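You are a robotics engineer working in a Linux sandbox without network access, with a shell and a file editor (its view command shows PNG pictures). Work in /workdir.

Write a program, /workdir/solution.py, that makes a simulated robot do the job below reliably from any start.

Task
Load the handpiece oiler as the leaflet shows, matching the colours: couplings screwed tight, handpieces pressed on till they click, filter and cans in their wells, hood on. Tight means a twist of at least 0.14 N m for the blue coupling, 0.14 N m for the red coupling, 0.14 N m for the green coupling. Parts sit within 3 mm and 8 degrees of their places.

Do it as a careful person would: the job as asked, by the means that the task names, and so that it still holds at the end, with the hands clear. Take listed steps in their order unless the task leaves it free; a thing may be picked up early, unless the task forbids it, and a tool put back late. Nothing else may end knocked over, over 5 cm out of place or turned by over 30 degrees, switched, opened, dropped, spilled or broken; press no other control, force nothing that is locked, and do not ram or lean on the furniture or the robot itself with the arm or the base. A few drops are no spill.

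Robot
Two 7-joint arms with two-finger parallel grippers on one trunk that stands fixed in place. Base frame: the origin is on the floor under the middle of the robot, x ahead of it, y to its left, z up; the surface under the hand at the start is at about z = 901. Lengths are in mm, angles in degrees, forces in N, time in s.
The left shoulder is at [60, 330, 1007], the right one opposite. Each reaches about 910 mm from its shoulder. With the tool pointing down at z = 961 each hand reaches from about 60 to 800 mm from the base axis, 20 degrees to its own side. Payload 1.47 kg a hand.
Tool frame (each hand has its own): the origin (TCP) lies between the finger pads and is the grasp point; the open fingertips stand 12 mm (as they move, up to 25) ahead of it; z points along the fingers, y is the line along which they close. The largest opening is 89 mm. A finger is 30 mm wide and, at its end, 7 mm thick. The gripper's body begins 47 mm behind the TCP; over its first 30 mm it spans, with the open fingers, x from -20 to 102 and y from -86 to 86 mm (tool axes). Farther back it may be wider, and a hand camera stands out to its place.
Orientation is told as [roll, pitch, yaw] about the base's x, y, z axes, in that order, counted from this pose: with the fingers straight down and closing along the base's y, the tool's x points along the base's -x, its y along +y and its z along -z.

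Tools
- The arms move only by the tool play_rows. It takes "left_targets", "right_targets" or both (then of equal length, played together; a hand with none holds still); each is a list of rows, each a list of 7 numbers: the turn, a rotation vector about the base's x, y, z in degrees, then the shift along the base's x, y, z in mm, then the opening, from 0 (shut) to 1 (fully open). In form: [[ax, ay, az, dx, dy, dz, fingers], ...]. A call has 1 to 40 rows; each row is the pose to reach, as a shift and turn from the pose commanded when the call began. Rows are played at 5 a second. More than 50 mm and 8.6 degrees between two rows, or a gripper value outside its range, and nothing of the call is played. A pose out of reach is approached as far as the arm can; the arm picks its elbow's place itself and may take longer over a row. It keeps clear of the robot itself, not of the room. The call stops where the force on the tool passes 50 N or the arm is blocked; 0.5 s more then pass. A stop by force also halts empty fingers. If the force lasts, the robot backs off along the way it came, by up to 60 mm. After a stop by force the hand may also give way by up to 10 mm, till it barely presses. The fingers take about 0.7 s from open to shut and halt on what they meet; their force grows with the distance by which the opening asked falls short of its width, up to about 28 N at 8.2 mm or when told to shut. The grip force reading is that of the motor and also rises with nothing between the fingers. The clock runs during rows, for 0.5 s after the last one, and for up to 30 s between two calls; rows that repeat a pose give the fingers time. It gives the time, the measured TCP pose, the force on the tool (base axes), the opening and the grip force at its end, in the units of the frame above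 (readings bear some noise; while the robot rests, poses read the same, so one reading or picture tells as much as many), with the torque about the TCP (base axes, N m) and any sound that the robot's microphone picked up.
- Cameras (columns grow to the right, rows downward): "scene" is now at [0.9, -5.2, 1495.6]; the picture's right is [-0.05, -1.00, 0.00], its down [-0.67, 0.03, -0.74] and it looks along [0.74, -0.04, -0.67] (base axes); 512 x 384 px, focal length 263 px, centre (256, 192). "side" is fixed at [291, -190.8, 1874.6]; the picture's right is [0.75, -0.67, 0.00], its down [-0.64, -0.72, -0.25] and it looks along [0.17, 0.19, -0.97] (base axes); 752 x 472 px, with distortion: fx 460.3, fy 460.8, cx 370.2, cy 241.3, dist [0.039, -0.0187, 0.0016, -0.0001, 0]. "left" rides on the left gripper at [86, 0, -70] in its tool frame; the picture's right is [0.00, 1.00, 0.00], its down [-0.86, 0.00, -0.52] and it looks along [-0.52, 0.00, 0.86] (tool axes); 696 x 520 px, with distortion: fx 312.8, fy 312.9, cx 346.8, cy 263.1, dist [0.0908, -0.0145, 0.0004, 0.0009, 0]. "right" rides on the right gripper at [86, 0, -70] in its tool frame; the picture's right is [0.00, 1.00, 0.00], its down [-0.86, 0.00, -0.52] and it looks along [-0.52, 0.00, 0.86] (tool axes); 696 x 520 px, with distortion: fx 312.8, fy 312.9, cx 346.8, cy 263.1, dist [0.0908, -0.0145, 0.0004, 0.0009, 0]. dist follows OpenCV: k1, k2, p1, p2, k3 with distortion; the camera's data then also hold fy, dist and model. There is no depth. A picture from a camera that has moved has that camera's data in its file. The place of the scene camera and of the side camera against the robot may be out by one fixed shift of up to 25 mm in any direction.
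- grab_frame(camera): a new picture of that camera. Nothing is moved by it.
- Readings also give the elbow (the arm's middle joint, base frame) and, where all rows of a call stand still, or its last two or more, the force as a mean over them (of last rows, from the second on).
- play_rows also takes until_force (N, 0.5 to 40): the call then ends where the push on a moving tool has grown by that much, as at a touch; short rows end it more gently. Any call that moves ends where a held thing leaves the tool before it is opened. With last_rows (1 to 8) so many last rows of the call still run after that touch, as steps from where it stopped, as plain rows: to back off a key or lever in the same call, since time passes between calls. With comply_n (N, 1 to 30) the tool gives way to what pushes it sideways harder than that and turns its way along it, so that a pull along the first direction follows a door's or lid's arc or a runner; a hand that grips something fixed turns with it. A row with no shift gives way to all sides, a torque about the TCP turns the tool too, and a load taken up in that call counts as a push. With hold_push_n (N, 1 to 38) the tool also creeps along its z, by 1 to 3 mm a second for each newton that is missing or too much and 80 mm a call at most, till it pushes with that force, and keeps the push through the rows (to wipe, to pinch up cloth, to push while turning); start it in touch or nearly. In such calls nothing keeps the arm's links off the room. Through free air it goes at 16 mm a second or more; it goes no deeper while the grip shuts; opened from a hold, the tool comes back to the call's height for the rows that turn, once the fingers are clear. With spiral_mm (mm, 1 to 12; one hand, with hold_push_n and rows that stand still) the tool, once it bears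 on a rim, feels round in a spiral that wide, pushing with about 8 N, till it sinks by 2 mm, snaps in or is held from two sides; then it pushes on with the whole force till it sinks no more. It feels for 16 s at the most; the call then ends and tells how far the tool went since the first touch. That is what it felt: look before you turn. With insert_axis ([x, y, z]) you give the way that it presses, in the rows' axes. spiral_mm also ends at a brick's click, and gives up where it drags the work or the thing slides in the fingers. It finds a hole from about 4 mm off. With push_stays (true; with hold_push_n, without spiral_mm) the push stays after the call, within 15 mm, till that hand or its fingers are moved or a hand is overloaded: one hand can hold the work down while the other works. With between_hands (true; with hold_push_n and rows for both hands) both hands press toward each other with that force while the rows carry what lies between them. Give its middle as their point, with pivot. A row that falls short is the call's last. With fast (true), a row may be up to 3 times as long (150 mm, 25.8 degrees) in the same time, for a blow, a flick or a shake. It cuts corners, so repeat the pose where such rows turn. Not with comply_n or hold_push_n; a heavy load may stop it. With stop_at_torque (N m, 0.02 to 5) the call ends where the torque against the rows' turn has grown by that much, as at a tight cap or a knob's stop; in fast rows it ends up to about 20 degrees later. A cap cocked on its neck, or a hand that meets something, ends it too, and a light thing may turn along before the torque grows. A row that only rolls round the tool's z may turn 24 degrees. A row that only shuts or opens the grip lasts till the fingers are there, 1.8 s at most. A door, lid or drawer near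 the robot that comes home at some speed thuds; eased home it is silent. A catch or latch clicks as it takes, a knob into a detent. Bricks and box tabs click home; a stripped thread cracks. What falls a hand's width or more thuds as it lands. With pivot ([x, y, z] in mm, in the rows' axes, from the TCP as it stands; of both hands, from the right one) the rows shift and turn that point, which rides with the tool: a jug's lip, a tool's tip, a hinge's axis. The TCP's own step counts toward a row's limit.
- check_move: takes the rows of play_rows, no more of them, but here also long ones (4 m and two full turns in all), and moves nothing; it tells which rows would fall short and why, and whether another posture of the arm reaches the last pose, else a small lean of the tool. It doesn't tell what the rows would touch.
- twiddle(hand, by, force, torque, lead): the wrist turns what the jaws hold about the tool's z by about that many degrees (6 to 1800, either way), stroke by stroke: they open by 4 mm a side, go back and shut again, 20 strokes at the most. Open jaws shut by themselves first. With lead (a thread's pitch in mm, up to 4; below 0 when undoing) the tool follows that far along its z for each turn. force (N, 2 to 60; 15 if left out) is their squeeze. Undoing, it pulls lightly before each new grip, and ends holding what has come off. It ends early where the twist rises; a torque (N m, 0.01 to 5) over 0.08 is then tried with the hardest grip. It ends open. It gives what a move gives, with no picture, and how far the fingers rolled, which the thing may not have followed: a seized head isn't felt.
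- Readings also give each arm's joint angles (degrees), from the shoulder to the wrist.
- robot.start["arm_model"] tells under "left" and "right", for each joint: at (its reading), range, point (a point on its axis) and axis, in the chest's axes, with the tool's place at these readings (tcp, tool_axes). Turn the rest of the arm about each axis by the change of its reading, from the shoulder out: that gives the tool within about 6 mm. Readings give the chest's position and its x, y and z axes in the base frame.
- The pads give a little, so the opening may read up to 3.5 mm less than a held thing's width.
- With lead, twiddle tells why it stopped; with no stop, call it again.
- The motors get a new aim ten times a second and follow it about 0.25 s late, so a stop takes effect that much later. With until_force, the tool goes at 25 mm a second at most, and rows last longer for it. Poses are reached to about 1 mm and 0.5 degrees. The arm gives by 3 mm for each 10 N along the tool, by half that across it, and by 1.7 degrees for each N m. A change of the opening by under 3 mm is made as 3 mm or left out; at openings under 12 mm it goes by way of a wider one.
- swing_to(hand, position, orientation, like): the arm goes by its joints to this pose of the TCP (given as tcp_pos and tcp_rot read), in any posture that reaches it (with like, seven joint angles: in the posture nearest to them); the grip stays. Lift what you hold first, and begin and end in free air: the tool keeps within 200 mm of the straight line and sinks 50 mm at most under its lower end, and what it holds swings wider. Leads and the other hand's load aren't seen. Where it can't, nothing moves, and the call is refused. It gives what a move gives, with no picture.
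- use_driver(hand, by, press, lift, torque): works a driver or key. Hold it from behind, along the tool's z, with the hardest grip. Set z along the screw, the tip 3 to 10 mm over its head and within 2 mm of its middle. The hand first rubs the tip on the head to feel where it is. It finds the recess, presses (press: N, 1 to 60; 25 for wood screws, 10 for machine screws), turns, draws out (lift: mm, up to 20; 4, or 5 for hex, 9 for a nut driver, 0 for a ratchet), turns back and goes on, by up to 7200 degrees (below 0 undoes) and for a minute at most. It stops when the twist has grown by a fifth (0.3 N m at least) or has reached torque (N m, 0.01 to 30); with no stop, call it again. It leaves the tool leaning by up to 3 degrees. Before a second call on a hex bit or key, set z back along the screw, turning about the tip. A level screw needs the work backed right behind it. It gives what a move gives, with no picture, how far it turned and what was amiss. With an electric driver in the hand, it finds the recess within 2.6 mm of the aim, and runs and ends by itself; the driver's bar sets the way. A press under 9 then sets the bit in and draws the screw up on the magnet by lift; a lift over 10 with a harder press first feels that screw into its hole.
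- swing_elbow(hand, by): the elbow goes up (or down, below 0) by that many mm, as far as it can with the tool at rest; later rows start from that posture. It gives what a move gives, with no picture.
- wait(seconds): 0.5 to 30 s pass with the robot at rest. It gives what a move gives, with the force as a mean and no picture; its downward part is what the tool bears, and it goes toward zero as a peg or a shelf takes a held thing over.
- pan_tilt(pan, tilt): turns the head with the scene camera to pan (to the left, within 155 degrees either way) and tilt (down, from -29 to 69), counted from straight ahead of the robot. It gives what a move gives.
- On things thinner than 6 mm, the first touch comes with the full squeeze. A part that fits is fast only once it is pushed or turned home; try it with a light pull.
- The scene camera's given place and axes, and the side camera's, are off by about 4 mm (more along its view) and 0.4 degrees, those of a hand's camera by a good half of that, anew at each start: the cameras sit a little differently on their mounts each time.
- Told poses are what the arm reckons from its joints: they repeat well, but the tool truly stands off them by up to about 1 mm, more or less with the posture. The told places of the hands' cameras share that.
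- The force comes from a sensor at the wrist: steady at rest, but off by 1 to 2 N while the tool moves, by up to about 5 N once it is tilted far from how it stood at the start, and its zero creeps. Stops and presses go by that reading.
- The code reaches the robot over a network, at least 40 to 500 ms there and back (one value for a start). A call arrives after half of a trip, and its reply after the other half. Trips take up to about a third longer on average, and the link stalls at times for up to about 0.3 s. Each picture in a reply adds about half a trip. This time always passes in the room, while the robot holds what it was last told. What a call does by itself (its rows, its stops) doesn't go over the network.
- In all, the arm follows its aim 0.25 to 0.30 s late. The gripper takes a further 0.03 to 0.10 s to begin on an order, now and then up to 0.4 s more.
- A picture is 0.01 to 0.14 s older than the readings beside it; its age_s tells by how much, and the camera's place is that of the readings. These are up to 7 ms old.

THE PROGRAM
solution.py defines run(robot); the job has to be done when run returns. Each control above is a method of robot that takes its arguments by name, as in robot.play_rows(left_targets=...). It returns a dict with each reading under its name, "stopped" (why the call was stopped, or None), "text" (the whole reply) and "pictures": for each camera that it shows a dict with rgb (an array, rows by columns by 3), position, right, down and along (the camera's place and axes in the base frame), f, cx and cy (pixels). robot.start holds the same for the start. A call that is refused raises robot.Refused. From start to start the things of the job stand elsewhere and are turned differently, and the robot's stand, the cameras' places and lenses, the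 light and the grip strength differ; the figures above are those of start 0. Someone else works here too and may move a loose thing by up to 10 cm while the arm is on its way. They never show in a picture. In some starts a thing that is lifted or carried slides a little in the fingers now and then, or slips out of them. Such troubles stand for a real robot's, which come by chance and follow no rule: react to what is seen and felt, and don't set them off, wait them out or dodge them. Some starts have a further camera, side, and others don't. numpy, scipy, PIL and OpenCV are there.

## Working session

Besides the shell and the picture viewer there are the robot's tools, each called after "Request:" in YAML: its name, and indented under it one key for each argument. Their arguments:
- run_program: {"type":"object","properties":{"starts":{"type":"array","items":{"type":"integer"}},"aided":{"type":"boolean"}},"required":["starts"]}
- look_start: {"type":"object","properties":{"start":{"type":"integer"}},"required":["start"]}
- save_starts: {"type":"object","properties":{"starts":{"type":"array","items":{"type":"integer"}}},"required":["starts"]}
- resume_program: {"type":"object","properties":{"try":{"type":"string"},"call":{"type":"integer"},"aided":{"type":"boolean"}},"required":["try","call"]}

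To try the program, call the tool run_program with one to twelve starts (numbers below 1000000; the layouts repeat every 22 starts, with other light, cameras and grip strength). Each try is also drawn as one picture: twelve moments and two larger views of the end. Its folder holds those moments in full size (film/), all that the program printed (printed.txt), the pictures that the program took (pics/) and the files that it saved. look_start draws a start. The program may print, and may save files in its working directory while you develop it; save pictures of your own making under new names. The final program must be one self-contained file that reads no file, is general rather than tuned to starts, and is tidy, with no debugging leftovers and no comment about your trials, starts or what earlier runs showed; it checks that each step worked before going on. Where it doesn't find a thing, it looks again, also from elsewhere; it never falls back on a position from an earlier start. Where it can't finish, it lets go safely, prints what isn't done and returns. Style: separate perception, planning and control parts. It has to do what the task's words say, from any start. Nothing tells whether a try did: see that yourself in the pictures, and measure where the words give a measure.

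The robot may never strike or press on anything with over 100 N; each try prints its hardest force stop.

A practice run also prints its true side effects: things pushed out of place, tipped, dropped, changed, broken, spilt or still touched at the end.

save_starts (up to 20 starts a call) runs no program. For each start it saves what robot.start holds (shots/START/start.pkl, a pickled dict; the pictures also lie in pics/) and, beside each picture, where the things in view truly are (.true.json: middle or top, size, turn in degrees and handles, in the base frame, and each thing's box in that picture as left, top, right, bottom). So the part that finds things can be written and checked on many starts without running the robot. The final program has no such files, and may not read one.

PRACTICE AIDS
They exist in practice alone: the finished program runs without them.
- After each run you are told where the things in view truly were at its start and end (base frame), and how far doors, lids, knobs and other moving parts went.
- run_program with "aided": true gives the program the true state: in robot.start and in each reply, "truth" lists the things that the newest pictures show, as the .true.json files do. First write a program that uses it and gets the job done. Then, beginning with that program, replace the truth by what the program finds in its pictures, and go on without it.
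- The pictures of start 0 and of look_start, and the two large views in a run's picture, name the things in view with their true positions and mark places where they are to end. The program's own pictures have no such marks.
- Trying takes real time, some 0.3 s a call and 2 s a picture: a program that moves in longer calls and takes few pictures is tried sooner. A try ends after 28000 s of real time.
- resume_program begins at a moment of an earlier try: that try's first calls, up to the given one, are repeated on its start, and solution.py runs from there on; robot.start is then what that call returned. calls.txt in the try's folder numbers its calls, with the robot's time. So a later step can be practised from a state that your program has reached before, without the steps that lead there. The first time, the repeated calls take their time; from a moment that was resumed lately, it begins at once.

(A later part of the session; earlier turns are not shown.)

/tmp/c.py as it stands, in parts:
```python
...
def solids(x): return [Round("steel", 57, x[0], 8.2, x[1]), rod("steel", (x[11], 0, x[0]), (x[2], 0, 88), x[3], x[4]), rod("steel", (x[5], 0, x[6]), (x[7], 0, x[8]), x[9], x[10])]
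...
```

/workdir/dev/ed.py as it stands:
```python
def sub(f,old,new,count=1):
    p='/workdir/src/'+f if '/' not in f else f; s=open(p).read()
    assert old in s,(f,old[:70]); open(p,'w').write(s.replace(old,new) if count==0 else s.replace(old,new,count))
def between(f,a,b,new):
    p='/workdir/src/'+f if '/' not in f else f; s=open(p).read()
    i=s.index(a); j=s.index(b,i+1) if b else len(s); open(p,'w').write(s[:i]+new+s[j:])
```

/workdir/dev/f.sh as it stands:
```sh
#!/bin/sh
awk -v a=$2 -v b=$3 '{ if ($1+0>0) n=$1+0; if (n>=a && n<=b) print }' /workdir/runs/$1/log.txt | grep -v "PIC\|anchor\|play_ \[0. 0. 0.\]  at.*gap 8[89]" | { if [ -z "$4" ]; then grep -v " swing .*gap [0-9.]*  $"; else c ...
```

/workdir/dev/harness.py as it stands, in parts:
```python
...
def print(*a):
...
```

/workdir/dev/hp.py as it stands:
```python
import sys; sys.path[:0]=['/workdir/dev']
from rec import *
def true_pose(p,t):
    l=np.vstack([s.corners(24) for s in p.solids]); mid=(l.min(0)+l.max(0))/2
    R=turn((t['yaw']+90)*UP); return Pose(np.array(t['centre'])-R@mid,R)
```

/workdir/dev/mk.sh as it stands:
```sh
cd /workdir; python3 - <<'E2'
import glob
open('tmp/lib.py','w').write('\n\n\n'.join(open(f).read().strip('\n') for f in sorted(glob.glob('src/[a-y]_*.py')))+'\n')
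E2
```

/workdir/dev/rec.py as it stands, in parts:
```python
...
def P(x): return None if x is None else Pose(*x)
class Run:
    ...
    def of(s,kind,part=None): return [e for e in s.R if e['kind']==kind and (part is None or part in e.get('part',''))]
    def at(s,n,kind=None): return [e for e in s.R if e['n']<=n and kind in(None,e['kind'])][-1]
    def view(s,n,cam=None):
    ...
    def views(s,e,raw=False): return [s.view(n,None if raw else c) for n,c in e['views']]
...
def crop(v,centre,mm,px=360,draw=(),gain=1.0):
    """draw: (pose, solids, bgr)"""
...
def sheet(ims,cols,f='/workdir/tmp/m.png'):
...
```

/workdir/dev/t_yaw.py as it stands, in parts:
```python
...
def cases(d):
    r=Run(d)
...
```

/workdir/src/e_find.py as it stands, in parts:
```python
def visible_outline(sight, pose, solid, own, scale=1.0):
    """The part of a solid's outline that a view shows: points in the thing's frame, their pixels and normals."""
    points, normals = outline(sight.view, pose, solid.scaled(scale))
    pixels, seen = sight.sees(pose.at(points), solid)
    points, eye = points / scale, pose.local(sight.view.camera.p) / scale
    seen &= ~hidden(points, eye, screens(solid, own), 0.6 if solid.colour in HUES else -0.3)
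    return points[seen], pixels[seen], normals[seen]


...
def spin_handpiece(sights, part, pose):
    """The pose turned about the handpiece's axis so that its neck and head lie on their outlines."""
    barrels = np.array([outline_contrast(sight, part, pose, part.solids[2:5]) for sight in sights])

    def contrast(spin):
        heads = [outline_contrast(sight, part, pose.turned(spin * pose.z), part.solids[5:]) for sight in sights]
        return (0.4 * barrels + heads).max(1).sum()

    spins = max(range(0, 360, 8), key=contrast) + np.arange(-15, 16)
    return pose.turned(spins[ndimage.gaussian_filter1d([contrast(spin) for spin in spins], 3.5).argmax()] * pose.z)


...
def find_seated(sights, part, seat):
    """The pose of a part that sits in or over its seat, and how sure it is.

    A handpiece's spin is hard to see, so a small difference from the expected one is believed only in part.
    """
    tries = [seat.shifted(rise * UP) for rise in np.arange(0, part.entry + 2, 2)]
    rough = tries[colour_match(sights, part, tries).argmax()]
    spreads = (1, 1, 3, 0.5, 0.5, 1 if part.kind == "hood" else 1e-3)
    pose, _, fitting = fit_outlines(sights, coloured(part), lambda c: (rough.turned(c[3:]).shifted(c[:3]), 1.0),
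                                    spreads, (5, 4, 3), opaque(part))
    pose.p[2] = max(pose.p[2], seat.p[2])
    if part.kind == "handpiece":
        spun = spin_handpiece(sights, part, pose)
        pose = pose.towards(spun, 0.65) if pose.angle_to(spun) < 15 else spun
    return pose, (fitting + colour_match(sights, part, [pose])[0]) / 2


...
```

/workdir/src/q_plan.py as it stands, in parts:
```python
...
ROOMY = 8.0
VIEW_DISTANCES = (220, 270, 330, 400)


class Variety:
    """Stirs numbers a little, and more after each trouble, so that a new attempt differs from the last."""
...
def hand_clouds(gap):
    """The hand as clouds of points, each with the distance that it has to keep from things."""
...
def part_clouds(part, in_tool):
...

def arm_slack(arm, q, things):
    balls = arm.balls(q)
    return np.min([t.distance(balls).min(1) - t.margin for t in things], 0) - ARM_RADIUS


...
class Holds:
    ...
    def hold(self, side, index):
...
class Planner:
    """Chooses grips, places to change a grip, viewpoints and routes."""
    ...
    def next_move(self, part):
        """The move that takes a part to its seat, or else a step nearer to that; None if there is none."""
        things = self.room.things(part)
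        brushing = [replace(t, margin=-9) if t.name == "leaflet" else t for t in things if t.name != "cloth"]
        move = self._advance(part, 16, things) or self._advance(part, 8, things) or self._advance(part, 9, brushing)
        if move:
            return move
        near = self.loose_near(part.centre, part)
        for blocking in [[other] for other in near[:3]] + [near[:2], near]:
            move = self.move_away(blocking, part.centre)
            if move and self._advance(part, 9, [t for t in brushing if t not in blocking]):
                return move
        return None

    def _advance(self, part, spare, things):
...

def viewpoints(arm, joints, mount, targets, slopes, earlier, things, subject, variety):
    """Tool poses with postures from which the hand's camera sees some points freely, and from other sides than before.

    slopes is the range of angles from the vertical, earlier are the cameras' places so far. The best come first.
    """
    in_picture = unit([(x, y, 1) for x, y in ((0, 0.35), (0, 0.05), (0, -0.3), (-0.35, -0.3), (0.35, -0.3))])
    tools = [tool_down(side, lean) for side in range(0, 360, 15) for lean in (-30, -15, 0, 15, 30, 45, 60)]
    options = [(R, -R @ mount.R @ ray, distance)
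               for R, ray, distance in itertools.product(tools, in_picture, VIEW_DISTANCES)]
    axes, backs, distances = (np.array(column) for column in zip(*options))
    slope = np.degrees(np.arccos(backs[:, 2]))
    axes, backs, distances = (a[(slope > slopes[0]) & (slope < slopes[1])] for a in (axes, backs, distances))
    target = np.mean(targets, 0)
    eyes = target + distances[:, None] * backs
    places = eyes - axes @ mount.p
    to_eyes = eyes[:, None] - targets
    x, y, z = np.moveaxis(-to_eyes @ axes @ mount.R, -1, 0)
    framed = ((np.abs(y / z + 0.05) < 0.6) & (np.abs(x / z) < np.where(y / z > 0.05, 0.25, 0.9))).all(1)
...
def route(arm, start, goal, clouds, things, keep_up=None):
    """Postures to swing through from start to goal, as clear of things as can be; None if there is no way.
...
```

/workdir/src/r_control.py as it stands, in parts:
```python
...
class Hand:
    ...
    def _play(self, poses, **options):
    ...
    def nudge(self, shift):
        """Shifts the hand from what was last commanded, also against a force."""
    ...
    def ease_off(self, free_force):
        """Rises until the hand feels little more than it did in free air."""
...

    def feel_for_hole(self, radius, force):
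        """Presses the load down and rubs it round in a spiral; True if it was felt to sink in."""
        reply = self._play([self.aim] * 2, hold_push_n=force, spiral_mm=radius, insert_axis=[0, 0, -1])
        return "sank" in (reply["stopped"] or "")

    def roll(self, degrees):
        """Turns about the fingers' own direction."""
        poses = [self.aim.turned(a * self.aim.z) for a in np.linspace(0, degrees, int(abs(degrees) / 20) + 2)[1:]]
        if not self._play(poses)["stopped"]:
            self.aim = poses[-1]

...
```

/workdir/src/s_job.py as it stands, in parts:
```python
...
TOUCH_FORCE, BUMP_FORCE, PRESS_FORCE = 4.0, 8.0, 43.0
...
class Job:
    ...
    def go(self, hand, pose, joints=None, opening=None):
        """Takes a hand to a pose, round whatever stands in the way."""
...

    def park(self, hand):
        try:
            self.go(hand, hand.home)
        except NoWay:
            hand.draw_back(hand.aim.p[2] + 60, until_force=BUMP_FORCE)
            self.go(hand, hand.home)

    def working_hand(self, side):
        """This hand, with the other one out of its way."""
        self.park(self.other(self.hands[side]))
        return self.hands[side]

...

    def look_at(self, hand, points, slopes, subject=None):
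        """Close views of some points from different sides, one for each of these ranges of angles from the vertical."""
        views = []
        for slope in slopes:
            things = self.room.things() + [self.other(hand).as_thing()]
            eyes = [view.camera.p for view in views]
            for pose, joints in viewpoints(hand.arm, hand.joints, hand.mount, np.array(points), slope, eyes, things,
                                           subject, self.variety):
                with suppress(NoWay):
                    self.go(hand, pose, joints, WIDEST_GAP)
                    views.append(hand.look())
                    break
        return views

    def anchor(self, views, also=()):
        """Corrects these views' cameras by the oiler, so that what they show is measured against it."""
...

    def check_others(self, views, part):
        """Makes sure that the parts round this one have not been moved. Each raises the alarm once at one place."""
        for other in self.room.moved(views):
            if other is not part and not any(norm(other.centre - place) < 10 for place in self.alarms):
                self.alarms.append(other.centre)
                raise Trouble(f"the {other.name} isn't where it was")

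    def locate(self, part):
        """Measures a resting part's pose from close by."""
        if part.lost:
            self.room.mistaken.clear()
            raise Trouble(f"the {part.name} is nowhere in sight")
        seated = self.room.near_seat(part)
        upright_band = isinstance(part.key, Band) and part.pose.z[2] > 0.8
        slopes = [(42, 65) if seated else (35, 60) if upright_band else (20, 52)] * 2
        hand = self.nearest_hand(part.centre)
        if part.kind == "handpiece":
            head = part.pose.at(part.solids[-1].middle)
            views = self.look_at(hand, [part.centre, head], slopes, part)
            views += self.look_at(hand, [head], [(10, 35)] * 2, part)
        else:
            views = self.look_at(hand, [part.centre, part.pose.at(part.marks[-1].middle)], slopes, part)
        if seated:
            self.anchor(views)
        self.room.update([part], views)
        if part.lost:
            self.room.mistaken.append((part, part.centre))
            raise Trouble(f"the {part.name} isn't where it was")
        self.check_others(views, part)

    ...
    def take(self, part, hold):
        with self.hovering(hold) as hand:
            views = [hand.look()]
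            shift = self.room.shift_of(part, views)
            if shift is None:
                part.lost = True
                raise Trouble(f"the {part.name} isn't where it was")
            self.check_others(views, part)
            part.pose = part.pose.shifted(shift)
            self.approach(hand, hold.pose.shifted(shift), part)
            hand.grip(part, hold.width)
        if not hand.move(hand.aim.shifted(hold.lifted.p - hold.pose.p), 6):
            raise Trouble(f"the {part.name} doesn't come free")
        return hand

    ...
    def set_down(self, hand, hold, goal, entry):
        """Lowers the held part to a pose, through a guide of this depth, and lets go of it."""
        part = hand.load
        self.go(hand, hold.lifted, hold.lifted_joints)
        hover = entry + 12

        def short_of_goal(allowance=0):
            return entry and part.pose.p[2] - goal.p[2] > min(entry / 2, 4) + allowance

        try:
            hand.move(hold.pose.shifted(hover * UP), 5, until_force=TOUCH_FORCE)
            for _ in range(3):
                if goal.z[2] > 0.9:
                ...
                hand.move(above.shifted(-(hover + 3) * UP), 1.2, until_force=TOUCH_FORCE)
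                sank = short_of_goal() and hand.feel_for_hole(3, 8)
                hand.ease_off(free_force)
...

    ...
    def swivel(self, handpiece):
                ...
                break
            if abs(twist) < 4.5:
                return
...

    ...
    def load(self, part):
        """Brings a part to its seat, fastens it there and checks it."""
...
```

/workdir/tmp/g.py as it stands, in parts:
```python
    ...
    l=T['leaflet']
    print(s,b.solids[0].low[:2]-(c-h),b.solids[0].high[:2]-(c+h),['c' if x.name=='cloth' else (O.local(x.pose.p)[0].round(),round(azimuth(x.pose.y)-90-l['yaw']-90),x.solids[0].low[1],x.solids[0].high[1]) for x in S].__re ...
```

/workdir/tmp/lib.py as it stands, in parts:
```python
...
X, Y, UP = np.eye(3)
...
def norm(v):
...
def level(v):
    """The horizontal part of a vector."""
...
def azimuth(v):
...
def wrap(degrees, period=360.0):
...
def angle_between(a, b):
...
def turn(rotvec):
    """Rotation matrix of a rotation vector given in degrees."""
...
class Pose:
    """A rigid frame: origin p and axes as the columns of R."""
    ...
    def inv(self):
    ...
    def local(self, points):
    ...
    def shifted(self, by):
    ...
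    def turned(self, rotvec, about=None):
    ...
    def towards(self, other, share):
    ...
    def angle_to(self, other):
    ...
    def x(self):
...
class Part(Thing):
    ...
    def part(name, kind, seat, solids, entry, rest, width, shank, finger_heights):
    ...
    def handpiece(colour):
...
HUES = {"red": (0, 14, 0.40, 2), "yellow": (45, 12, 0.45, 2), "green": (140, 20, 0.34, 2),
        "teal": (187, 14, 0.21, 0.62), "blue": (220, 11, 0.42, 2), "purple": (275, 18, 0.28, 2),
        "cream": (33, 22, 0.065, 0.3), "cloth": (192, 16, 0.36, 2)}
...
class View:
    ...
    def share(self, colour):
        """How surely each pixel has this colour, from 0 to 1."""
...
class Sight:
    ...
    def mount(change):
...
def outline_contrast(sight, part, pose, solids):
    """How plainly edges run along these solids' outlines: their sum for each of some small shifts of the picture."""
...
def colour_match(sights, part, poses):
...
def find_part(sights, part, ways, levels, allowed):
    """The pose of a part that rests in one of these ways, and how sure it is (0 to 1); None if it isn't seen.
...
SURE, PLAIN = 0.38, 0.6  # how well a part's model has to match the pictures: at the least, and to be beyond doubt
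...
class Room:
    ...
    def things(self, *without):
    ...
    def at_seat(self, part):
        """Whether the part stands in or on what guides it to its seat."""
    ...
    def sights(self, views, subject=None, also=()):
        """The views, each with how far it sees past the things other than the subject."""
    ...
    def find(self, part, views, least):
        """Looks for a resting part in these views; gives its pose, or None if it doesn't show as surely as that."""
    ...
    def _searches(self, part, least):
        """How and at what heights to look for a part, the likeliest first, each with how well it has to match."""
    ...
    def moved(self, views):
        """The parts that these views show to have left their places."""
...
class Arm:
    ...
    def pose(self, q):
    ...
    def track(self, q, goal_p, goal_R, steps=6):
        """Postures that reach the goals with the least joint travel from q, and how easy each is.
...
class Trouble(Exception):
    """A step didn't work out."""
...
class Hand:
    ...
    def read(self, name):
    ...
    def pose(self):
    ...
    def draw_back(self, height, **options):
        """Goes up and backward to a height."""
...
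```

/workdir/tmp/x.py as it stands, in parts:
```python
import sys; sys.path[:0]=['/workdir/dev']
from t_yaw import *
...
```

```bash
cd /workdir; cat > /tmp/e.py <<'E'
import sys; sys.path.insert(0,'/workdir/dev')
from ed import *
sub('e_find.py','''0.6 if solid.colour in HUES else -0.3)
''','''0.6 if solid.colour in HUES else -0.3)
    seen &= not isinstance(solid, Band) or norm(level(eye)) - solid.radius > 0.2 * norm(eye - solid.middle)
''')
sub('e_find.py','''    """The part of a solid's outline that a view shows: points in the thing's frame, their pixels and normals."""
''','''    """The part of a solid's outline that a view shows: points in the thing's frame, their pixels and normals.

    A band that the view only grazes shows none.
    """
''')
between('q_plan.py','''        brushing = [replace''','''        near = self.loose_near''','''        for spare, obstacles in ((16, things), (8, things), *((9, brushed(things, by)) for by in (20, 45, 120))):
            move = self._advance(part, spare, obstacles)
            if move:
                return move
''')
sub('q_plan.py','[t for t in brushing if t not in blocking]','[t for t in brushed(things, 120) if t not in blocking]')
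sub('q_plan.py','''def arm_slack(''','''def brushed(things, depth):
    """The things with their rough hulls opened up: the cloth's by this depth, the leaflet's a little."""
    margins = {"cloth": -depth, "leaflet": -9}
    return [replace(t, margin=margins[t.name]) if t.name in margins else t for t in things]


def arm_slack(''')
between('s_job.py','''    def park(self, hand):''','''    def working_hand''','''    def climb_to(self, hand, pose, joints=None):
        """Takes a hand to a pose; while it is hemmed in, it rises first."""
        for _ in range(3):
            with suppress(NoWay):
                return self.go(hand, pose, joints)
            if hand.load:
                hand.move(hand.aim.shifted(40 * UP), until_force=BUMP_FORCE)
            else:
                hand.draw_back(hand.aim.p[2] + 40, until_force=BUMP_FORCE)
        return self.go(hand, pose, joints)

    def park(self, hand):
        self.climb_to(hand, hand.home)

''')
sub('s_job.py','''        self.go(hand, hold.lifted, hold.lifted_joints)
        hover''','''        self.climb_to(hand, hold.lifted, hold.lifted_joints)
        hover''')
between('s_job.py','''    def check_others(''','''    def locate(self''','''    def first_alarm(self, part):
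        """Notes that a part seems to have gone; False if it has seemed so at this place before, and was still there."""
        known = any(norm(part.centre - place) < 10 for place in self.alarms)
        self.alarms.append(part.centre)
        return not known

    def check_others(self, views, part):
        """Makes sure that the parts round this one have not been moved."""
        for other in self.room.moved(views):
            if other is not part and self.first_alarm(other):
                raise Trouble(f"the {other.name} isn't where it was")

''')
sub('s_job.py','''            if shift is None:
                part.lost = True
                raise Trouble(f"the {part.name} isn't where it was")
            self.check_others(views, part)
''','''            if shift is None and self.first_alarm(part):
                part.lost = True
                raise Trouble(f"the {part.name} isn't where it was")
            self.check_others(views, part)
            shift = np.zeros(3) if shift is None else shift
''')
E
python3 /tmp/e.py; sh dev/mk.sh; python3 dev/lint.py; cat > /tmp/a.py <<'E'
import sys,time; sys.path.insert(0,'/workdir/dev')
from rec import *
R=Run('020_start113')
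for e in R.of('plan','cleaner')[::3]:
    room=R.room(e); part=room.P['cleaner can']; pl=Planner(room,R.arms,Variety()); things=room.things(part)
    for by in (5,20,45,120):
        t=time.time(); m=pl._advance(part,9,brushed(things,by))
        s=lambda h:'%s lean %d cam %d at %s'%(h.side[0],angle_between(h.pose.z,-UP),azimuth(h.pose.x),h.pose.p)
        print(e['n'],by,m and (s(m.take),s(m.leave),m.to_seat),round(time.time()-t,1))
        if m and by<=45:
            arm=R.arms[m.take.side]; lit=m.take.pose.inv()@part.pose; q=m.take.lifted_joints
            for k in range(4):
                w=route(arm,q,m.leave.lifted_joints,hand_clouds(46)+part_clouds(part,lit),things); print('   ',k,w and len(w))
                if w: break
                q=arm.track(q[None],(m.take.lifted.p+40*(k+1)*UP)[None],m.take.pose.R[None])[0][0]
E
python3 /tmp/a.py
```

```text
lint done
833 5 ('l lean 15 cam -86 at [624.1 407.1 940. ]', 'l lean 0 cam 48 at [354.1   4.7 940.2]', False) 21.4
    0 None
    1 3
833 20 ('l lean 15 cam -86 at [624.1 407.1 940. ]', 'l lean 0 cam 48 at [354.1   4.7 940.2]', False) 21.2
    0 None
    1 3
833 45 ('l lean 29 cam -86 at [623.6 446.6 944.5]', 'l lean 59 cam 76 at [ 651.   -20.4 1050.8]', True) 1.9
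    0 3
833 120 ('l lean 29 cam 93 at [624.6 431.7 944.5]', 'l lean 59 cam -103 at [ 651.   -20.4 1035.8]', True) 2.0
979 5 None 2.2
979 20 ('l lean 15 cam -85 at [624.5 410.2 940. ]', 'l lean 0 cam 48 at [354.1   4.7 940.2]', False) 21.7
    0 None
    1 3
979 45 ('l lean 29 cam -85 at [623.8 449.6 944.5]', 'l lean 59 cam 76 at [ 650.9  -20.3 1050.5]', True) 1.9
    0 None
    1 3
979 120 ('l lean 29 cam 94 at [624.9 434.7 944.5]', 'l lean 59 cam -103 at [ 650.9  -20.3 1035.5]', True) 1.8
1128 5 None 2.0
1128 20 ('l lean 15 cam -84 at [622.4 409.5 940. ]', 'l lean 0 cam 48 at [354.1   4.7 940.2]', False) 20.7
    0 None
    1 3
1128 45 ('l lean 29 cam -84 at [620.9 448.9 944.5]', 'l lean 59 cam 76 at [ 651.   -20.3 1050.7]', True) 1.9
    0 None
    1 3
1128 120 ('l lean 29 cam 95 at [622.3 434.  944.5]', 'l lean 59 cam -103 at [ 651.   -20.3 1035.8]', True) 1.9
1273 5 ('l lean 14 cam -84 at [622.8 406.6 940. ]', 'l lean 0 cam 48 at [354.1   4.7 940.2]', False) 21.2
    0 3
1273 20 ('l lean 14 cam -84 at [621.5 421.5 940. ]', 'l lean 0 cam 48 at [344.2  -6.5 940.2]', False) 20.7
    0 3
1273 45 ('l lean 29 cam -84 at [621.4 446.1 944.5]', 'l lean 59 cam 76 at [ 650.9  -20.3 1050.6]', True) 1.9
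    0 3
1273 120 ('l lean 29 cam 95 at [622.8 431.2 944.5]', 'l lean 59 cam -103 at [ 650.9  -20.3 1035.6]', True) 2.0
```

```bash
cd /workdir; cat > /tmp/s.py <<'E'
import glob,re,numpy as np
from collections import defaultdict
D=defaultdict(list)
for f in sorted(glob.glob('/workdir/runs/01[4-8]_*/log.txt')+glob.glob('/workdir/runs/020_*/log.txt')):
    L=open(f).read().split('\n')
    for i,l in enumerate(L):
        if 'load DONE' in l:
            for m in L[i-1:i-6:-1]:
                g=re.search(r'find \w+ (\w+) foot.*?tilt ([\d.]+).*seatoff \[(.*?)\].*tilt (\d+)',m)
                if g: o=np.array(g[3].split(),float); D[g[1]].append((np.hypot(*o[:2]),o[2],int(g[4]),f[14:27])); break
for k,v in D.items():
    print(k,len(v),'xy',[(round(x[0],1),x[2]) for x in sorted(v)[-6:]],'z',np.sort([x[1] for x in v])[-4:],'tilt',np.sort([x[2] for x in v])[-6:])
E
python3 /tmp/s.py | sed 's/np.float64//g'
```

```text
coupling 171 xy [((0.3), 0), ((0.3), 0), ((0.4), 0), ((0.4), 0), ((0.4), 0), ((0.5), 0)] z [0.  0.  0.1 0.2] tilt [0 0 0 0 0 0]
handpiece 118 xy [((0.3), 0), ((0.3), 0), ((0.3), 0), ((0.4), 0), ((0.4), 0), ((0.4), 0)] z [0.6 0.6 0.6 0.7] tilt [0 0 0 0 0 0]
filter 50 xy [((0.9), 2), ((0.9), 2), ((1.1), 1), ((1.4), 2), ((1.8), 2), ((3.0), 5)] z [0.2 0.2 0.2 0.3] tilt [2 2 2 2 2 5]
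can 97 xy [((1.8), 0), ((1.8), 0), ((2.0), 0), ((2.1), 0), ((2.1), 0), ((2.1), 0)] z [1.4 1.4 1.5 1.5] tilt [0 0 0 0 0 0]
hood 47 xy [((0.6), 0), ((0.8), 0), ((0.8), 0), ((0.9), 0), ((0.9), 0), ((1.1), 0)] z [1.5 1.8 2.1 2.4] tilt [0 0 0 0 0 0]
```

```bash
cd /workdir; cat > /tmp/e.py <<'E'
import sys; sys.path.insert(0,'/workdir/dev')
from ed import *
between('r_control.py','    def feel_for_hole','    def roll','''    def feel_for_hole(self, radius, force, free_force):
        """Presses the load down and rubs it round in a spiral; True if it sank in, else it returns to the middle."""
        middle = self.pose.p
        reply = self._play([self.aim] * 2, hold_push_n=force, spiral_mm=radius, insert_axis=[0, 0, -1])
        if "sank" in (reply["stopped"] or ""):
            return True
        self.ease_off(free_force)
        self.nudge(level(middle - self.pose.p))
        return False

''')
sub('s_job.py','hand.feel_for_hole(3, 8)','hand.feel_for_hole(3, 8, free_force)')
E
python3 /tmp/e.py; sh dev/mk.sh; python3 dev/lint.py; cat > dev/t_extra.py <<'E'
import os; os.environ['OMP_NUM_THREADS']='1'
import sys; sys.path[:0]=['/workdir/dev']
from rec import *
from multiprocessing import Pool
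SP=np.arange(-30,31,1.5)
def one(d):
    r=Run(d); out=[]
    for e in r.of('extra'):
        room=r.room(e); p=room.P[e['part']]; t=e['truth'][p.name]; seated=room.at_seat(p)
        f=[x for x in r.of('find',p.name) if x['n']<=e['n']][-1]
        sets={'std':r.views(f),'far':[r.view(n,c) for n,c in e['far']],'near':[r.view(n,c) for n,c in e['near']]}
        if seated:
            for s in room.sights(sets['far']+sets['near'],room.oiler): anchor(s,room.oiler)
        true=Pose(p.pose.p,turn((t['yaw']+90)*UP)); C=[]
        for k,V in sets.items():
            for s in room.sights(V,p):
                b=outline_contrast(s,p,true,p.solids[2:5])
                H=np.array([outline_contrast(s,p,true.turned(a*UP),p.solids[5:]) for a in SP])
                eye=true.local(s.view.camera.p)-p.solids[-1].middle
                C.append(dict(set=k,n=s.view.n,b=b,H=H,slope=angle_between(eye,UP),az=azimuth(eye),dist=norm(eye)))
        out.append(dict(run=os.path.basename(d),n=e['n'],seated=seated,C=C,part=p.name,tilt=t['tilt']))
    return out
if __name__=='__main__':
    with Pool(2) as pool: A=sum(pool.map(one,sorted(glob.glob('/workdir/runs/020_*'))),[])
    pickle.dump(A,open('/workdir/tmp/extra.pkl','wb')); print(len(A))
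E
time python3 dev/t_extra.py; cat > /tmp/x.py <<'E'
import pickle,numpy as np
from scipy import ndimage
A=pickle.load(open('/workdir/tmp/extra.pkl','rb')); SP=np.arange(-30,31,1.5)
def est(C,w=.4,sig=3.5):
    if not C: return np.nan
    c=sum((w*x['b']+x['H']).max(1) for x in C); F=np.arange(-30,30,.5)
    return F[ndimage.gaussian_filter1d(np.interp(F,SP,c),sig*2,mode='nearest').argmax()]
def ev(name,sel,**k):
    s=name.ljust(22)
    for seated in (0,1):
        e=np.array([est(sel(a['C']),**k) for a in A if a['seated']==seated]); e=e[~np.isnan(e)]
        s+=' | n %d mean %.1f rms %.1f worst %s'%(len(e),e.mean(),np.sqrt((e**2).mean()),np.sort(abs(e))[-3:])
    print(s)
S=lambda *k:lambda C:[x for x in C if x['set'] in k]
if __name__=='__main__':
    for k in(('std',),('far',),('near',),('std','far'),('std','near'),('far','near'),('std','far','near')): ev('+'.join(k),S(*k))
    ev('near steep',lambda C:[x for x in C if x['set']=='near' and x['slope']<35])
    ev('near flat',lambda C:[x for x in C if x['set']=='near' and x['slope']>35])
    ev('all steep',lambda C:[x for x in C if x['slope']<35])
    ev('all flat',lambda C:[x for x in C if x['slope']>35])
    for sig in(2,5,7): ev('all sig %s'%sig,S('std','far','near'),sig=sig)
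    for w in(0,1): ev('all w %s'%w,S('std','far','near'),w=w)
    print(np.percentile([x['dist'] for a in A for x in a['C'] if x['set']=='near'],[10,50,90]))
E
python3 /tmp/x.py
```

```text
lint done
72
std                    | n 36 mean -1.1 rms 2.0 worst [3.  3.5 5.5] | n 36 mean 0.0 rms 1.6 worst [3.  3.  4.5]
far                    | n 36 mean -0.6 rms 3.3 worst [6.5 8.  9.5] | n 36 mean -0.2 rms 1.8 worst [3.5 3.5 4.5]
near                   | n 36 mean 0.2 rms 2.9 worst [6.  8.  9.5] | n 36 mean 0.3 rms 1.5 worst [3.5 4.  4. ]
std+far                | n 36 mean -0.9 rms 2.5 worst [5.  6.  6.5] | n 36 mean 0.0 rms 1.4 worst [2.  2.5 4. ]
std+near               | n 36 mean -0.3 rms 1.9 worst [3.5 4.  6.5] | n 36 mean 0.3 rms 1.1 worst [2.  2.5 3. ]
far+near               | n 36 mean -0.1 rms 2.7 worst [5.5 7.5 8. ] | n 36 mean 0.2 rms 1.4 worst [3.  3.  3.5]
std+far+near           | n 36 mean -0.4 rms 2.3 worst [4.5 6.5 6.5] | n 36 mean 0.3 rms 1.1 worst [2.  2.5 3. ]
near steep             | n 36 mean -0.0 rms 3.4 worst [ 6.5  7.  10.5] | n 36 mean 0.1 rms 2.4 worst [4.5 4.5 5. ]
near flat              | n 36 mean 0.2 rms 3.5 worst [ 8.   9.5 14. ] | n 36 mean 0.4 rms 1.6 worst [3.  3.  3.5]
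all steep              | n 36 mean -0.5 rms 3.1 worst [ 6.  6. 10.] | n 36 mean 0.1 rms 2.0 worst [3.5 4.  4.5]
all flat               | n 36 mean -0.1 rms 2.5 worst [4.5 8.  9. ] | n 36 mean 0.4 rms 1.2 worst [2.  2.5 3.5]
all sig 2              | n 36 mean -0.4 rms 2.2 worst [4.5 6.  6.5] | n 36 mean 0.3 rms 1.4 worst [3. 3. 4.]
all sig 5              | n 36 mean -0.4 rms 2.4 worst [4.5 6.5 7. ] | n 36 mean 0.2 rms 1.1 worst [2.  2.5 2.5]
all sig 7              | n 36 mean -0.4 rms 2.4 worst [4.5 6.5 7. ] | n 36 mean 0.2 rms 1.1 worst [2.  2.  2.5]
all w 0                | n 36 mean -0.4 rms 2.8 worst [5.5 7.5 8. ] | n 36 mean 0.2 rms 1.4 worst [2.5 3.  3.5]
all w 1                | n 36 mean -0.2 rms 2.0 worst [4.  5.5 6. ] | n 36 mean 0.3 rms 1.1 worst [2.  2.5 3. ]
[149.50881327 150.14913851 174.49092002]
real	1m2.223s
user	1m59.649s
sys	0m2.204s
```

```bash
cd /workdir; cat > /tmp/y.py <<'E'
import sys; sys.path.insert(0,'/tmp')
from x import *
for w,sig in((.4,3.5),(1,5),(2,5)):
    print(w,sig)
    ev('std',S('std'),w=w,sig=sig)
    ev('std+near',S('std','near'),w=w,sig=sig)
    ev('std+near flat',lambda C:[x for x in C if x['set']=='std' or x['set']=='near' and x['slope']>35],w=w,sig=sig)
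    ev('stdflat+near',lambda C:[x for x in C if x['set']=='near' or x['set']=='std' and x['slope']>35],w=w,sig=sig)
    ev('stdflat+nearflat',lambda C:[x for x in C if x['set']!='far' and x['slope']>35],w=w,sig=sig)
E
python3 /tmp/y.py; cat > /tmp/z.py <<'E'
import glob,re,numpy as np
for f in sorted(glob.glob('/workdir/runs/020_*/log.txt')+glob.glob('/workdir/runs/018_*/log.txt')):
    s='';oy=0
    for l in open(f):
        g=re.search(r'find_oiler \(array.*\), (-?[\d.]+),',l)
        if g: oy=float(g[1])
        if '======' in l and 'handpiece' in l: s+=' || '
        g=re.search(r'(find|find_held) \w+ handpiece.*? yaw (-?[\d.]+)( seatoff)?.*yaw (-?\d+)',l)
        if g and s:
            w=lambda a:(a+180)%360-180
            m,t=float(g[2]),float(g[4])
            if not g[3]: s+='e%+.0f '%w(m-t) if s.endswith('|| ') else ''
            else: s+='%s%+.0f/%+.0f '%('h' if g[1]!='find' else '',w(m-oy),w(t-oy))
    print(f[14:27],s)
E
python3 /tmp/z.py
```

```text
0.4 3.5
std                    | n 36 mean -1.1 rms 2.0 worst [3.  3.5 5.5] | n 36 mean 0.0 rms 1.6 worst [3.  3.  4.5]
std+near               | n 36 mean -0.3 rms 1.9 worst [3.5 4.  6.5] | n 36 mean 0.3 rms 1.1 worst [2.  2.5 3. ]
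std+near flat          | n 36 mean -0.5 rms 1.7 worst [2.5 2.5 7. ] | n 36 mean 0.3 rms 1.0 worst [2.  2.  2.5]
stdflat+near           | n 36 mean -0.2 rms 2.3 worst [3.5 6.5 8.5] | n 36 mean 0.4 rms 1.2 worst [2.  3.  3.5]
stdflat+nearflat       | n 36 mean -0.1 rms 2.7 worst [ 3.5  8.5 11.5] | n 36 mean 0.5 rms 1.2 worst [2.  2.5 3. ]
1 5
std                    | n 36 mean -1.0 rms 2.0 worst [3. 4. 6.] | n 36 mean 0.2 rms 1.3 worst [2.5 2.5 3.5]
std+near               | n 36 mean -0.2 rms 2.0 worst [4.  4.  6.5] | n 36 mean 0.3 rms 1.1 worst [2.  2.5 2.5]
std+near flat          | n 36 mean -0.3 rms 1.8 worst [2.5 3.  7. ] | n 36 mean 0.3 rms 1.1 worst [2.  2.  2.5]
stdflat+near           | n 36 mean 0.0 rms 2.2 worst [3.5 6.  8. ] | n 36 mean 0.2 rms 1.3 worst [2.5 2.5 3.5]
stdflat+nearflat       | n 36 mean 0.1 rms 2.5 worst [ 3.5  7.  10.5] | n 36 mean 0.3 rms 1.2 worst [2.5 2.5 3. ]
2 5
std                    | n 36 mean -1.0 rms 2.1 worst [3.5 4.5 6. ] | n 36 mean 0.2 rms 1.5 worst [2.5 3.  3.5]
std+near               | n 36 mean -0.1 rms 1.9 worst [4.  4.5 6. ] | n 36 mean 0.3 rms 1.2 worst [2.  2.5 3. ]
std+near flat          | n 36 mean -0.2 rms 1.7 worst [2.5 2.5 6.5] | n 36 mean 0.3 rms 1.3 worst [2.  2.  2.5]
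stdflat+near           | n 36 mean 0.1 rms 2.2 worst [4.  6.5 7. ] | n 36 mean 0.2 rms 1.3 worst [2.  2.5 4. ]
stdflat+nearflat       | n 36 mean 0.1 rms 2.4 worst [4. 7. 9.] | n 36 mean 0.3 rms 1.5 worst [3.  3.  3.5]
018_start67/l  || e-1 h+0/+2 +1/+2 +1/+0  || e+1 h-0/-0 +0/-0 +0/+0  || e-2 h-0/+2 +1/+2 +2/+2 
018_start68/l  || e-2 h-0/+2 -0/-0 -1/-1  || e-1 h-0/+1 +1/+1 -0/-0  || e-3 h-0/+3 +1/+3 +1/+2 
018_start70/l  || e-2 h-0/+1 +2/+1 +3/+1  || e-3 h+0/+3 +1/+2 +2/+2  || e+0 h+0/-1 -1/-1 -1/+0 
018_start71/l  || e-2 h+0/+2 +2/+2 +1/+2  || e+0 h-0/-3 -1/-3 -2/-3  || e-3 h+0/+3 +4/+3 +5/+4 
018_start72/l  || e-1 h-0/+1 +2/+1 +0/+1  || e+0 h-0/+0 +0/+1 +1/+0  || e+1 h+0/-1 +1/-1 +2/-1 
018_start73/l  || e-1 h-0/+1 -1/+2 +1/+2  || e+0 h-0/+1 +1/+1 +2/+1  || e-1 h-0/+1 +2/+1 +3/+2 
018_start74/l  || e+0 h-0/-1 +0/-1 +0/-1  || e-1 h-0/+0 -0/+0 -0/+0  || e-2 h+0/+1 +1/+1 +1/+1 
018_start76/l  || e+1 h-0/-1 -1/-1 -1/-1  || e-1 h-0/+1 +1/+1 +1/-0  || e-10 h+0/+8 +6/+8 +4/+3 +4/+3 
018_start78/l  || e-3 h+0/+3 +3/+3 +4/+3  || e-2 h-0/+2 +4/+2 +2/+2  || e-3 h+0/+3 +3/+3 +4/+3 
018_start82/l  || e-1 h+0/+1 +1/+1 +1/+1  || e+2 h+0/-2 -1/-3 -2/-4  || e-3 h+0/+1 h+0/+1 +2/+1 +2/+1 
018_start83/l  || e-3 h-0/+2 +1/+2 +2/+2  || e-1 h+0/+0 +0/+0 +0/+0  || e-3 h+0/+3 +2/+2 +4/+3 
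018_start87/l  || e+0 h+0/+0 +1/+1 +1/+1  || e-2 h+0/+2 +3/+2 +3/+2  || e-1 h+0/+1 +1/-1 -0/-2 
020_start113/  || e-2 h-0/+1 +0/+2 +2/+1  || e-3 h+0/+3 +3/+3 +4/+3  || e-3 h+0/+2 +2/+2 +3/+2 
020_start130/  || e+2 h-1/-3 -1/-2 -1/-3  || e+2 h-0/-6 -4/-6 -5/-7  || e+1 h-0/-3 -2/-3 -2/-4 
020_start142/  || e-2 h+0/+2 +1/+2 -1/+1  || e-5 h+0/+5 +4/+6 +5/+5  || e-2 h+0/-2 -1/-3 -1/-3 
020_start200/  || e+0 h+0/-1 +1/-1 +0/-1  || e+0 h+0/+2 +1/+1 +1/+1  || e-2 h+0/+2 +1/+1 -0/+1 
020_start201/  || e-2 h-0/+1 +1/+1 +1/+1  || e-2 h+0/+6 +5/+6 +1/+3 +3/+2  || e-4 h+0/+3 +3/+3 +4/+4 
020_start202/  || e+0 h-0/-1 +3/-1 +1/+0  || e+0 h+0/+0 +0/-1 +0/+0  || e-3 h+0/+2 +1/+3 +2/+3 
020_start205/  || e-1 h-0/+1 +2/+1 +2/+2  || e+0 h-0/-0 +2/-0 +3/+1  || e-3 h+0/+4 +1/+3 +1/+4 
020_start207/  || e-3 h-0/+2 +0/+0 +0/+1  || e-2 h-0/+1 +1/+1 +1/+1  || e+1 h+0/-1 -0/-1 -0/-1 
020_start212/  || e+1 h-0/-1 -1/-1 -1/-1  || e+1 h-0/-2 -0/-1 -1/-1  || e+1 h+0/-1 -1/-1 +0/-1 
020_start214/  || e+1 h-0/-1 -2/-1 -3/-2  || e-1 h+0/+1 +1/+1 +1/-0  || e-1 h-0/+1 +0/-0 +0/-0 
020_start217/  || e+1 h-0/-2 -1/-2 -1/-2  || e-2 h-0/+1 +1/+1 +2/+2  || e+0 h+0/-1 +0/-1 +0/+0 
020_start59/l  || e-1 h-0/+1 +0/+1 +2/+1  || e+0 h+0/+1 +2/+1 -2/+1  || e-3 h+0/+3 +2/+3 +7/+3 
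```

```bash
cd /workdir; cat > /tmp/e.py <<'E'
import sys; sys.path.insert(0,'/workdir/dev')
from ed import *
sub('q_plan.py','VIEW_DISTANCES = (220, 270, 330, 400)\n','VIEW_DISTANCES, CLOSE_UP_DISTANCES = (220, 270, 330, 400), (150, 175, 220)\n')
sub('q_plan.py','def viewpoints(arm, joints, mount, targets, slopes, earlier,','def viewpoints(arm, joints, mount, targets, slopes, reaches, earlier,')
sub('q_plan.py','''    slopes is the range of angles from the vertical, earlier are the cameras' places so far. The best come first.
''','''    slopes is the range of angles from the vertical, reaches are the distances to choose from, and earlier are the
    cameras' places so far. The best come first.
''')
sub('q_plan.py','''    options = [(R, -R @ mount.R @ ray, distance)
               for R, ray, distance in itertools.product(tools, in_picture, VIEW_DISTANCES)]
''','''    options = [(R, -R @ mount.R @ ray, reach) for R, ray, reach in itertools.product(tools, in_picture, reaches)]
''')
sub('s_job.py','def look_at(self, hand, points, slopes, subject=None):','def look_at(self, hand, points, slopes, subject=None, reaches=VIEW_DISTANCES):')
sub('s_job.py','''np.array(points), slope, eyes, things,
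                                           subject, self.variety):''','''np.array(points), slope, reaches, eyes,
                                           things, subject, self.variety):''')
sub('s_job.py','''            views += self.look_at(hand, [head], [(10, 35)] * 2, part)
''','''            views += self.look_at(hand, [head], [(10, 35)] * 2, part)
            if seated:
                views += self.look_at(hand, [head], [(35, 65)] * 3, part, CLOSE_UP_DISTANCES)
''')
sub('s_job.py','if abs(twist) < 4.5:','if abs(twist) < 4:')
between('e_find.py','''    """The pose of a part that sits in or over its seat''','''    tries = [seat''','''    """The pose of a part that sits in or over its seat, and how sure it is."""
''')
sub('e_find.py','''        spun = spin_handpiece(sights, part, pose)
        pose = pose.towards(spun, 0.65) if pose.angle_to(spun) < 15 else spun
''','''        pose = spin_handpiece(sights, part, pose)
''')
sub('e_find.py','(0.4 * barrels + heads)','(0.8 * barrels + heads)')
sub('e_find.py','for spin in spins], 3.5)','for spin in spins], 5)')
sub('e_find.py','np.arange(-15, 16)','np.arange(-20, 21)')
E
python3 /tmp/e.py; sh dev/mk.sh; python3 dev/lint.py; python3 dev/t_yaw.py '018_*' | cut -c1-700; sed -n '/^class Sight/,/^def /p' src/c_view.py | head -60
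```

```text
lint done
0 38 rms 11.4 [1, 0, -2, -3, 0, -3, -3, -3, 0, -2, 0, -2, -1, 0, 0, -1, 0, -1, 0, -1, -2, -1, 1, -1, -9, -9, -68, -1, -3, -2, 2, -3, -4, -1, -3, 0, -3, -3]
[('018_start76', 624, False, 4, 0, -9), ('018_start76', 624, False, 4, 0, -9), ('018_start78', 279, False, 4, 0, -68)]
1 73 rms 1.3 [-1, 0, 1, 0, 0, 0, 1, 0, 0, 1, -1, 0, 2, 2, 1, 0, 0, -2, 1, -2, 1, 0, 2, 1, 1, -2, -1, 1, 2, 2, -3, 0, 0, 0, 2, 0, 1, 1, 1, 0, 0, 0, -1, -2, 0, 1, 1, 2, 1, 1, 2, 3, -1, 2, 2, 0, 1, 1, 1, 0, 0, 0, -1, -1, -1, 1, 1, 2, 0, 3, 1, 2, 2]
[]
class Sight:
    """A view with how far it sees past some things, and where those show a given colour."""

    def __init__(self, view, things, colour=None):
        self.view, self.depth, self.alike = view, 1e4 * view.open, np.zeros_like(view.open)
        for thing in things:
            for solid in opaque(thing):
                at = view.covered_by(thing.pose.at(solid.corners(16)), 2 if solid.colour == colour else 1)
                eye = (thing.pose @ solid.frame).inv() @ view.camera
                rays = eye.R.astype(np.float32) @ view.pixel_rays[at].T + 1e-7
                low, high = np.float32(solid.bounds - eye.p)[..., None]
                self.depth[at] = np.minimum(self.depth[at], np.minimum(low / rays, high / rays).max(0) + 5)
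                self.alike[at] += solid.colour == colour

    def sees(self, points, solid=None):
        """The pixels of points, and whether each is in sight and, if it is on a solid's outline, stands out there."""
        pixels = self.view.project(points)
        seen = sample(self.depth, np.round(pixels)) > np.linalg.norm(points - self.view.camera.p, axis=-1)
        if solid and not isinstance(solid, Band):
            seen &= sample(self.alike, pixels) == 0
        return pixels, seen


def coloured(thing):
```

```bash
cd /workdir; cat > /tmp/w.py <<'E'
import os; os.environ['OMP_NUM_THREADS']='1'
import sys; sys.path[:0]=['/workdir/dev']
from t_yaw import *
def one(d):
    out=[]
    for r,e,room,p,t,seated in cases(d):
        if seated or (out and out[-1][1]==e['n']): continue
        res=[]
        def spin(sights,part,pose):
            b=np.array([outline_contrast(s,part,pose,part.solids[2:5]) for s in sights])
            H=np.array([[outline_contrast(s,part,pose.turned(a*pose.z),part.solids[5:]) for s in sights] for a in range(0,360,4)])
            for w in(.4,.6,.8):
                c=(w*b+H).max(2).sum(1); F=np.arange(0,360,.5)
                k=F[ndimage.gaussian_filter1d(np.interp(F,range(0,360,4),c,period=360),10,mode='wrap').argmax()]
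                k8=8*c[::2].argmax()
                res.extend([round(wrap(azimuth(pose.x)+x-t['yaw']-90)) for x in (k,k8)])
            return pose
        lib.spin_handpiece=spin
        room.find(p,r.views(e),SURE)
        if res: out.append((d[-11:],e['n'],res))
    return out
with Pool(2) as pool: A=sum(pool.map(one,[d for a in sys.argv[1:] for d in sorted(glob.glob('/workdir/runs/'+a))]),[])
a=np.array([x[2] for x in A]); print(len(a),np.sqrt((np.minimum(abs(a),10)**2).mean(0)).round(2).tolist())
for x in A:
    if max(np.abs(x[2][::2]))>4 or max(np.abs(x[2]))>14: print(x)
E
time python3 /tmp/w.py '018_*' '020_*' '017_*' '016_*'
```

```text
138 [2.17, 3.44, 2.17, 3.39, 2.22, 3.46]
('018_start76', 624, [-8, -10, -8, -10, -9, -10])
('018_start78', 279, [-67, -74, -67, -66, -67, -66])
('20_start142', 566, [-6, -9, -6, -9, -6, -9])
('016_start17', 277, [-6, -4, -6, -4, -6, -4])
real	1m8.514s
user	2m9.945s
sys	0m3.381s
```

```bash
cd /workdir; sh dev/f.sh 018_start78 262 345 | grep -v "find_oiler" | head -20; cat dev/limit.py; cat dev/build.sh
```

```text
 find_seated sure 0.81
 find green coupling foot [597.2 -91.4 943.7] tilt 0.0 az 86 yaw -110.0 seatoff [0.2 0. 0. ] | TRUE(267) err [-0.8 0.6 0.5] tilt 0 yaw -138
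 load DONE green coupling
====== 267 blue handpiece
 find_part sure 0.36
 find blue handpiece foot [659.6 -184.1 904.4] tilt 0.0 az 0 yaw -33.0 | TRUE(279) err [0.1 0.4 0.8] tilt 0 yaw -30
 next_move blue handpiece: r lean 9 cam -17 open 35 -> r lean 9 cam 9 open 35 seat True merit 1.9
280 698 r play_ [0. 0. 0.] at [626.2 -246.6 1125.0] F [0.4 0.7 -1.3] gap 35.6 
 shift_of [0. 0. 0.] foot [659.6 -184.1 904.4] tilt 0.0 az 0 yaw -33.0 | TRUE(283) err [0.1 0.4 0.8] tilt 0 yaw -30
284 709 r play_ [7.2 -2.3 -86.6] uf4 at [655.8 -182.8 957.1] F [-0.1 0.4 -1.0] gap 35.6 
285 710 r play_ [0. 0. 0.] at [655.8 -182.8 957.3] F [0.3 0.2 -0.5] gap 18.4 
286 713 r play_ [0. 0. 45.] at [655.8 -182.7 1003.0] F [0.3 0.6 -2.0] gap 18.4 
289 719 r play_ [0. 0. -16.5] uf4 at [602.4 18.6 1042.0] F [0.2 0.6 -1.5] gap 18.4 
 find_held blue handpiece sure 0.76 slid [-1.3 0.3 0.6] 0.0 foot [605.5 18.6 988.3] tilt 0.2 az -170 yaw -4.8 seatoff [-1.1 -0.7 29.3] | TRUE(299) err [-1.7 -0.7 -0.3] tilt 1 yaw -2
300 742 r play_ [1.4 0.6 0.9] uf8 at [603.5 19.4 1043.2] F [0.2 0.4 -1.6] gap 18.4 
301 748 r play_ [0. 0. -31.5] uf4 at [604.4 19.4 1013.5] F [-0.3 0.3 1.8] gap 18.4 
302 749 r play_ [0. 0. 2.] at [604.3 19.3 1013.5] F [0.4 0.6 0.3] gap 18.4 
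303 750 r play_ [0. 0. 0.] at [604.3 19.3 1013.5] F [0.3 0.3 -0.7] gap 34.8 
308 766 r play_ [-7.5 -1.3 86.6] at [596.2 18.0 1099.6] F [-0.2 0.1 -1.1] gap 34.8 
 find_seated sure 0.49
MOST_TROUBLES = 10
#!/bin/sh
# build.sh [extra files...]: solution.py with the dev harness
cd /workdir; sh dev/mk.sh; cat tmp/lib.py dev/harness.py "$@" > solution.py; python3 -c "import solution" && python3 dev/lint.py
```

```bash
cd /workdir; cat > /tmp/a.py <<'E'
import sys; sys.path.insert(0,'/workdir/dev')
from rec import *
R=Run('018_start78'); ims=[]
e=R.at(279,'find'); room=R.room(e); p=room.P[e['part']]; V=R.views(e); S=room.sights(V,p); t=e['truth'][p.name]
print(p.pose.p,t['centre'],t['yaw']+90)
for ways,levels,need in room._searches(p,SURE):
    pose,s=find_part(S,p,ways,levels,partial(room.may_rest_at,p)); print(pose and pose.p,pose and pose.z,s, pose and colour_match(S,p,[pose]), [pose and colour_match([k],p,[pose]).round(2).tolist() for k in S])
pose=room.find(p,V,SURE); print(pose.p,azimuth(pose.x))
for v in V: ims.append(crop(v,p.centre,70,380,[(pose,p.solids[:1]+p.solids[5:],(0,0,255))]))
for v in V:
    v.raw=np.repeat(255*v.share('blue')[...,None],3,2); ims.append(crop(v,p.centre,70,380))
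sheet(ims,4)
E
python3 /tmp/a.py
```

```text
[ 657.4 -184.3  904.4] [662.0, -186.0, 950.0] -30.0
[ 666.1 -179.6  895.2] [0. 0. 1.] 0.386199717969011 [0.5] [[0.79], [0.0], [0.0], [0.16]]
[ 659.2 -184.2  906.4] [0. 0. 1.] 0.704365680631931 [0.8] [[0.79], [0.7], [0.16], [0.63]]
[ 667.6 -178.9  892.9] -97.9999999922654
```

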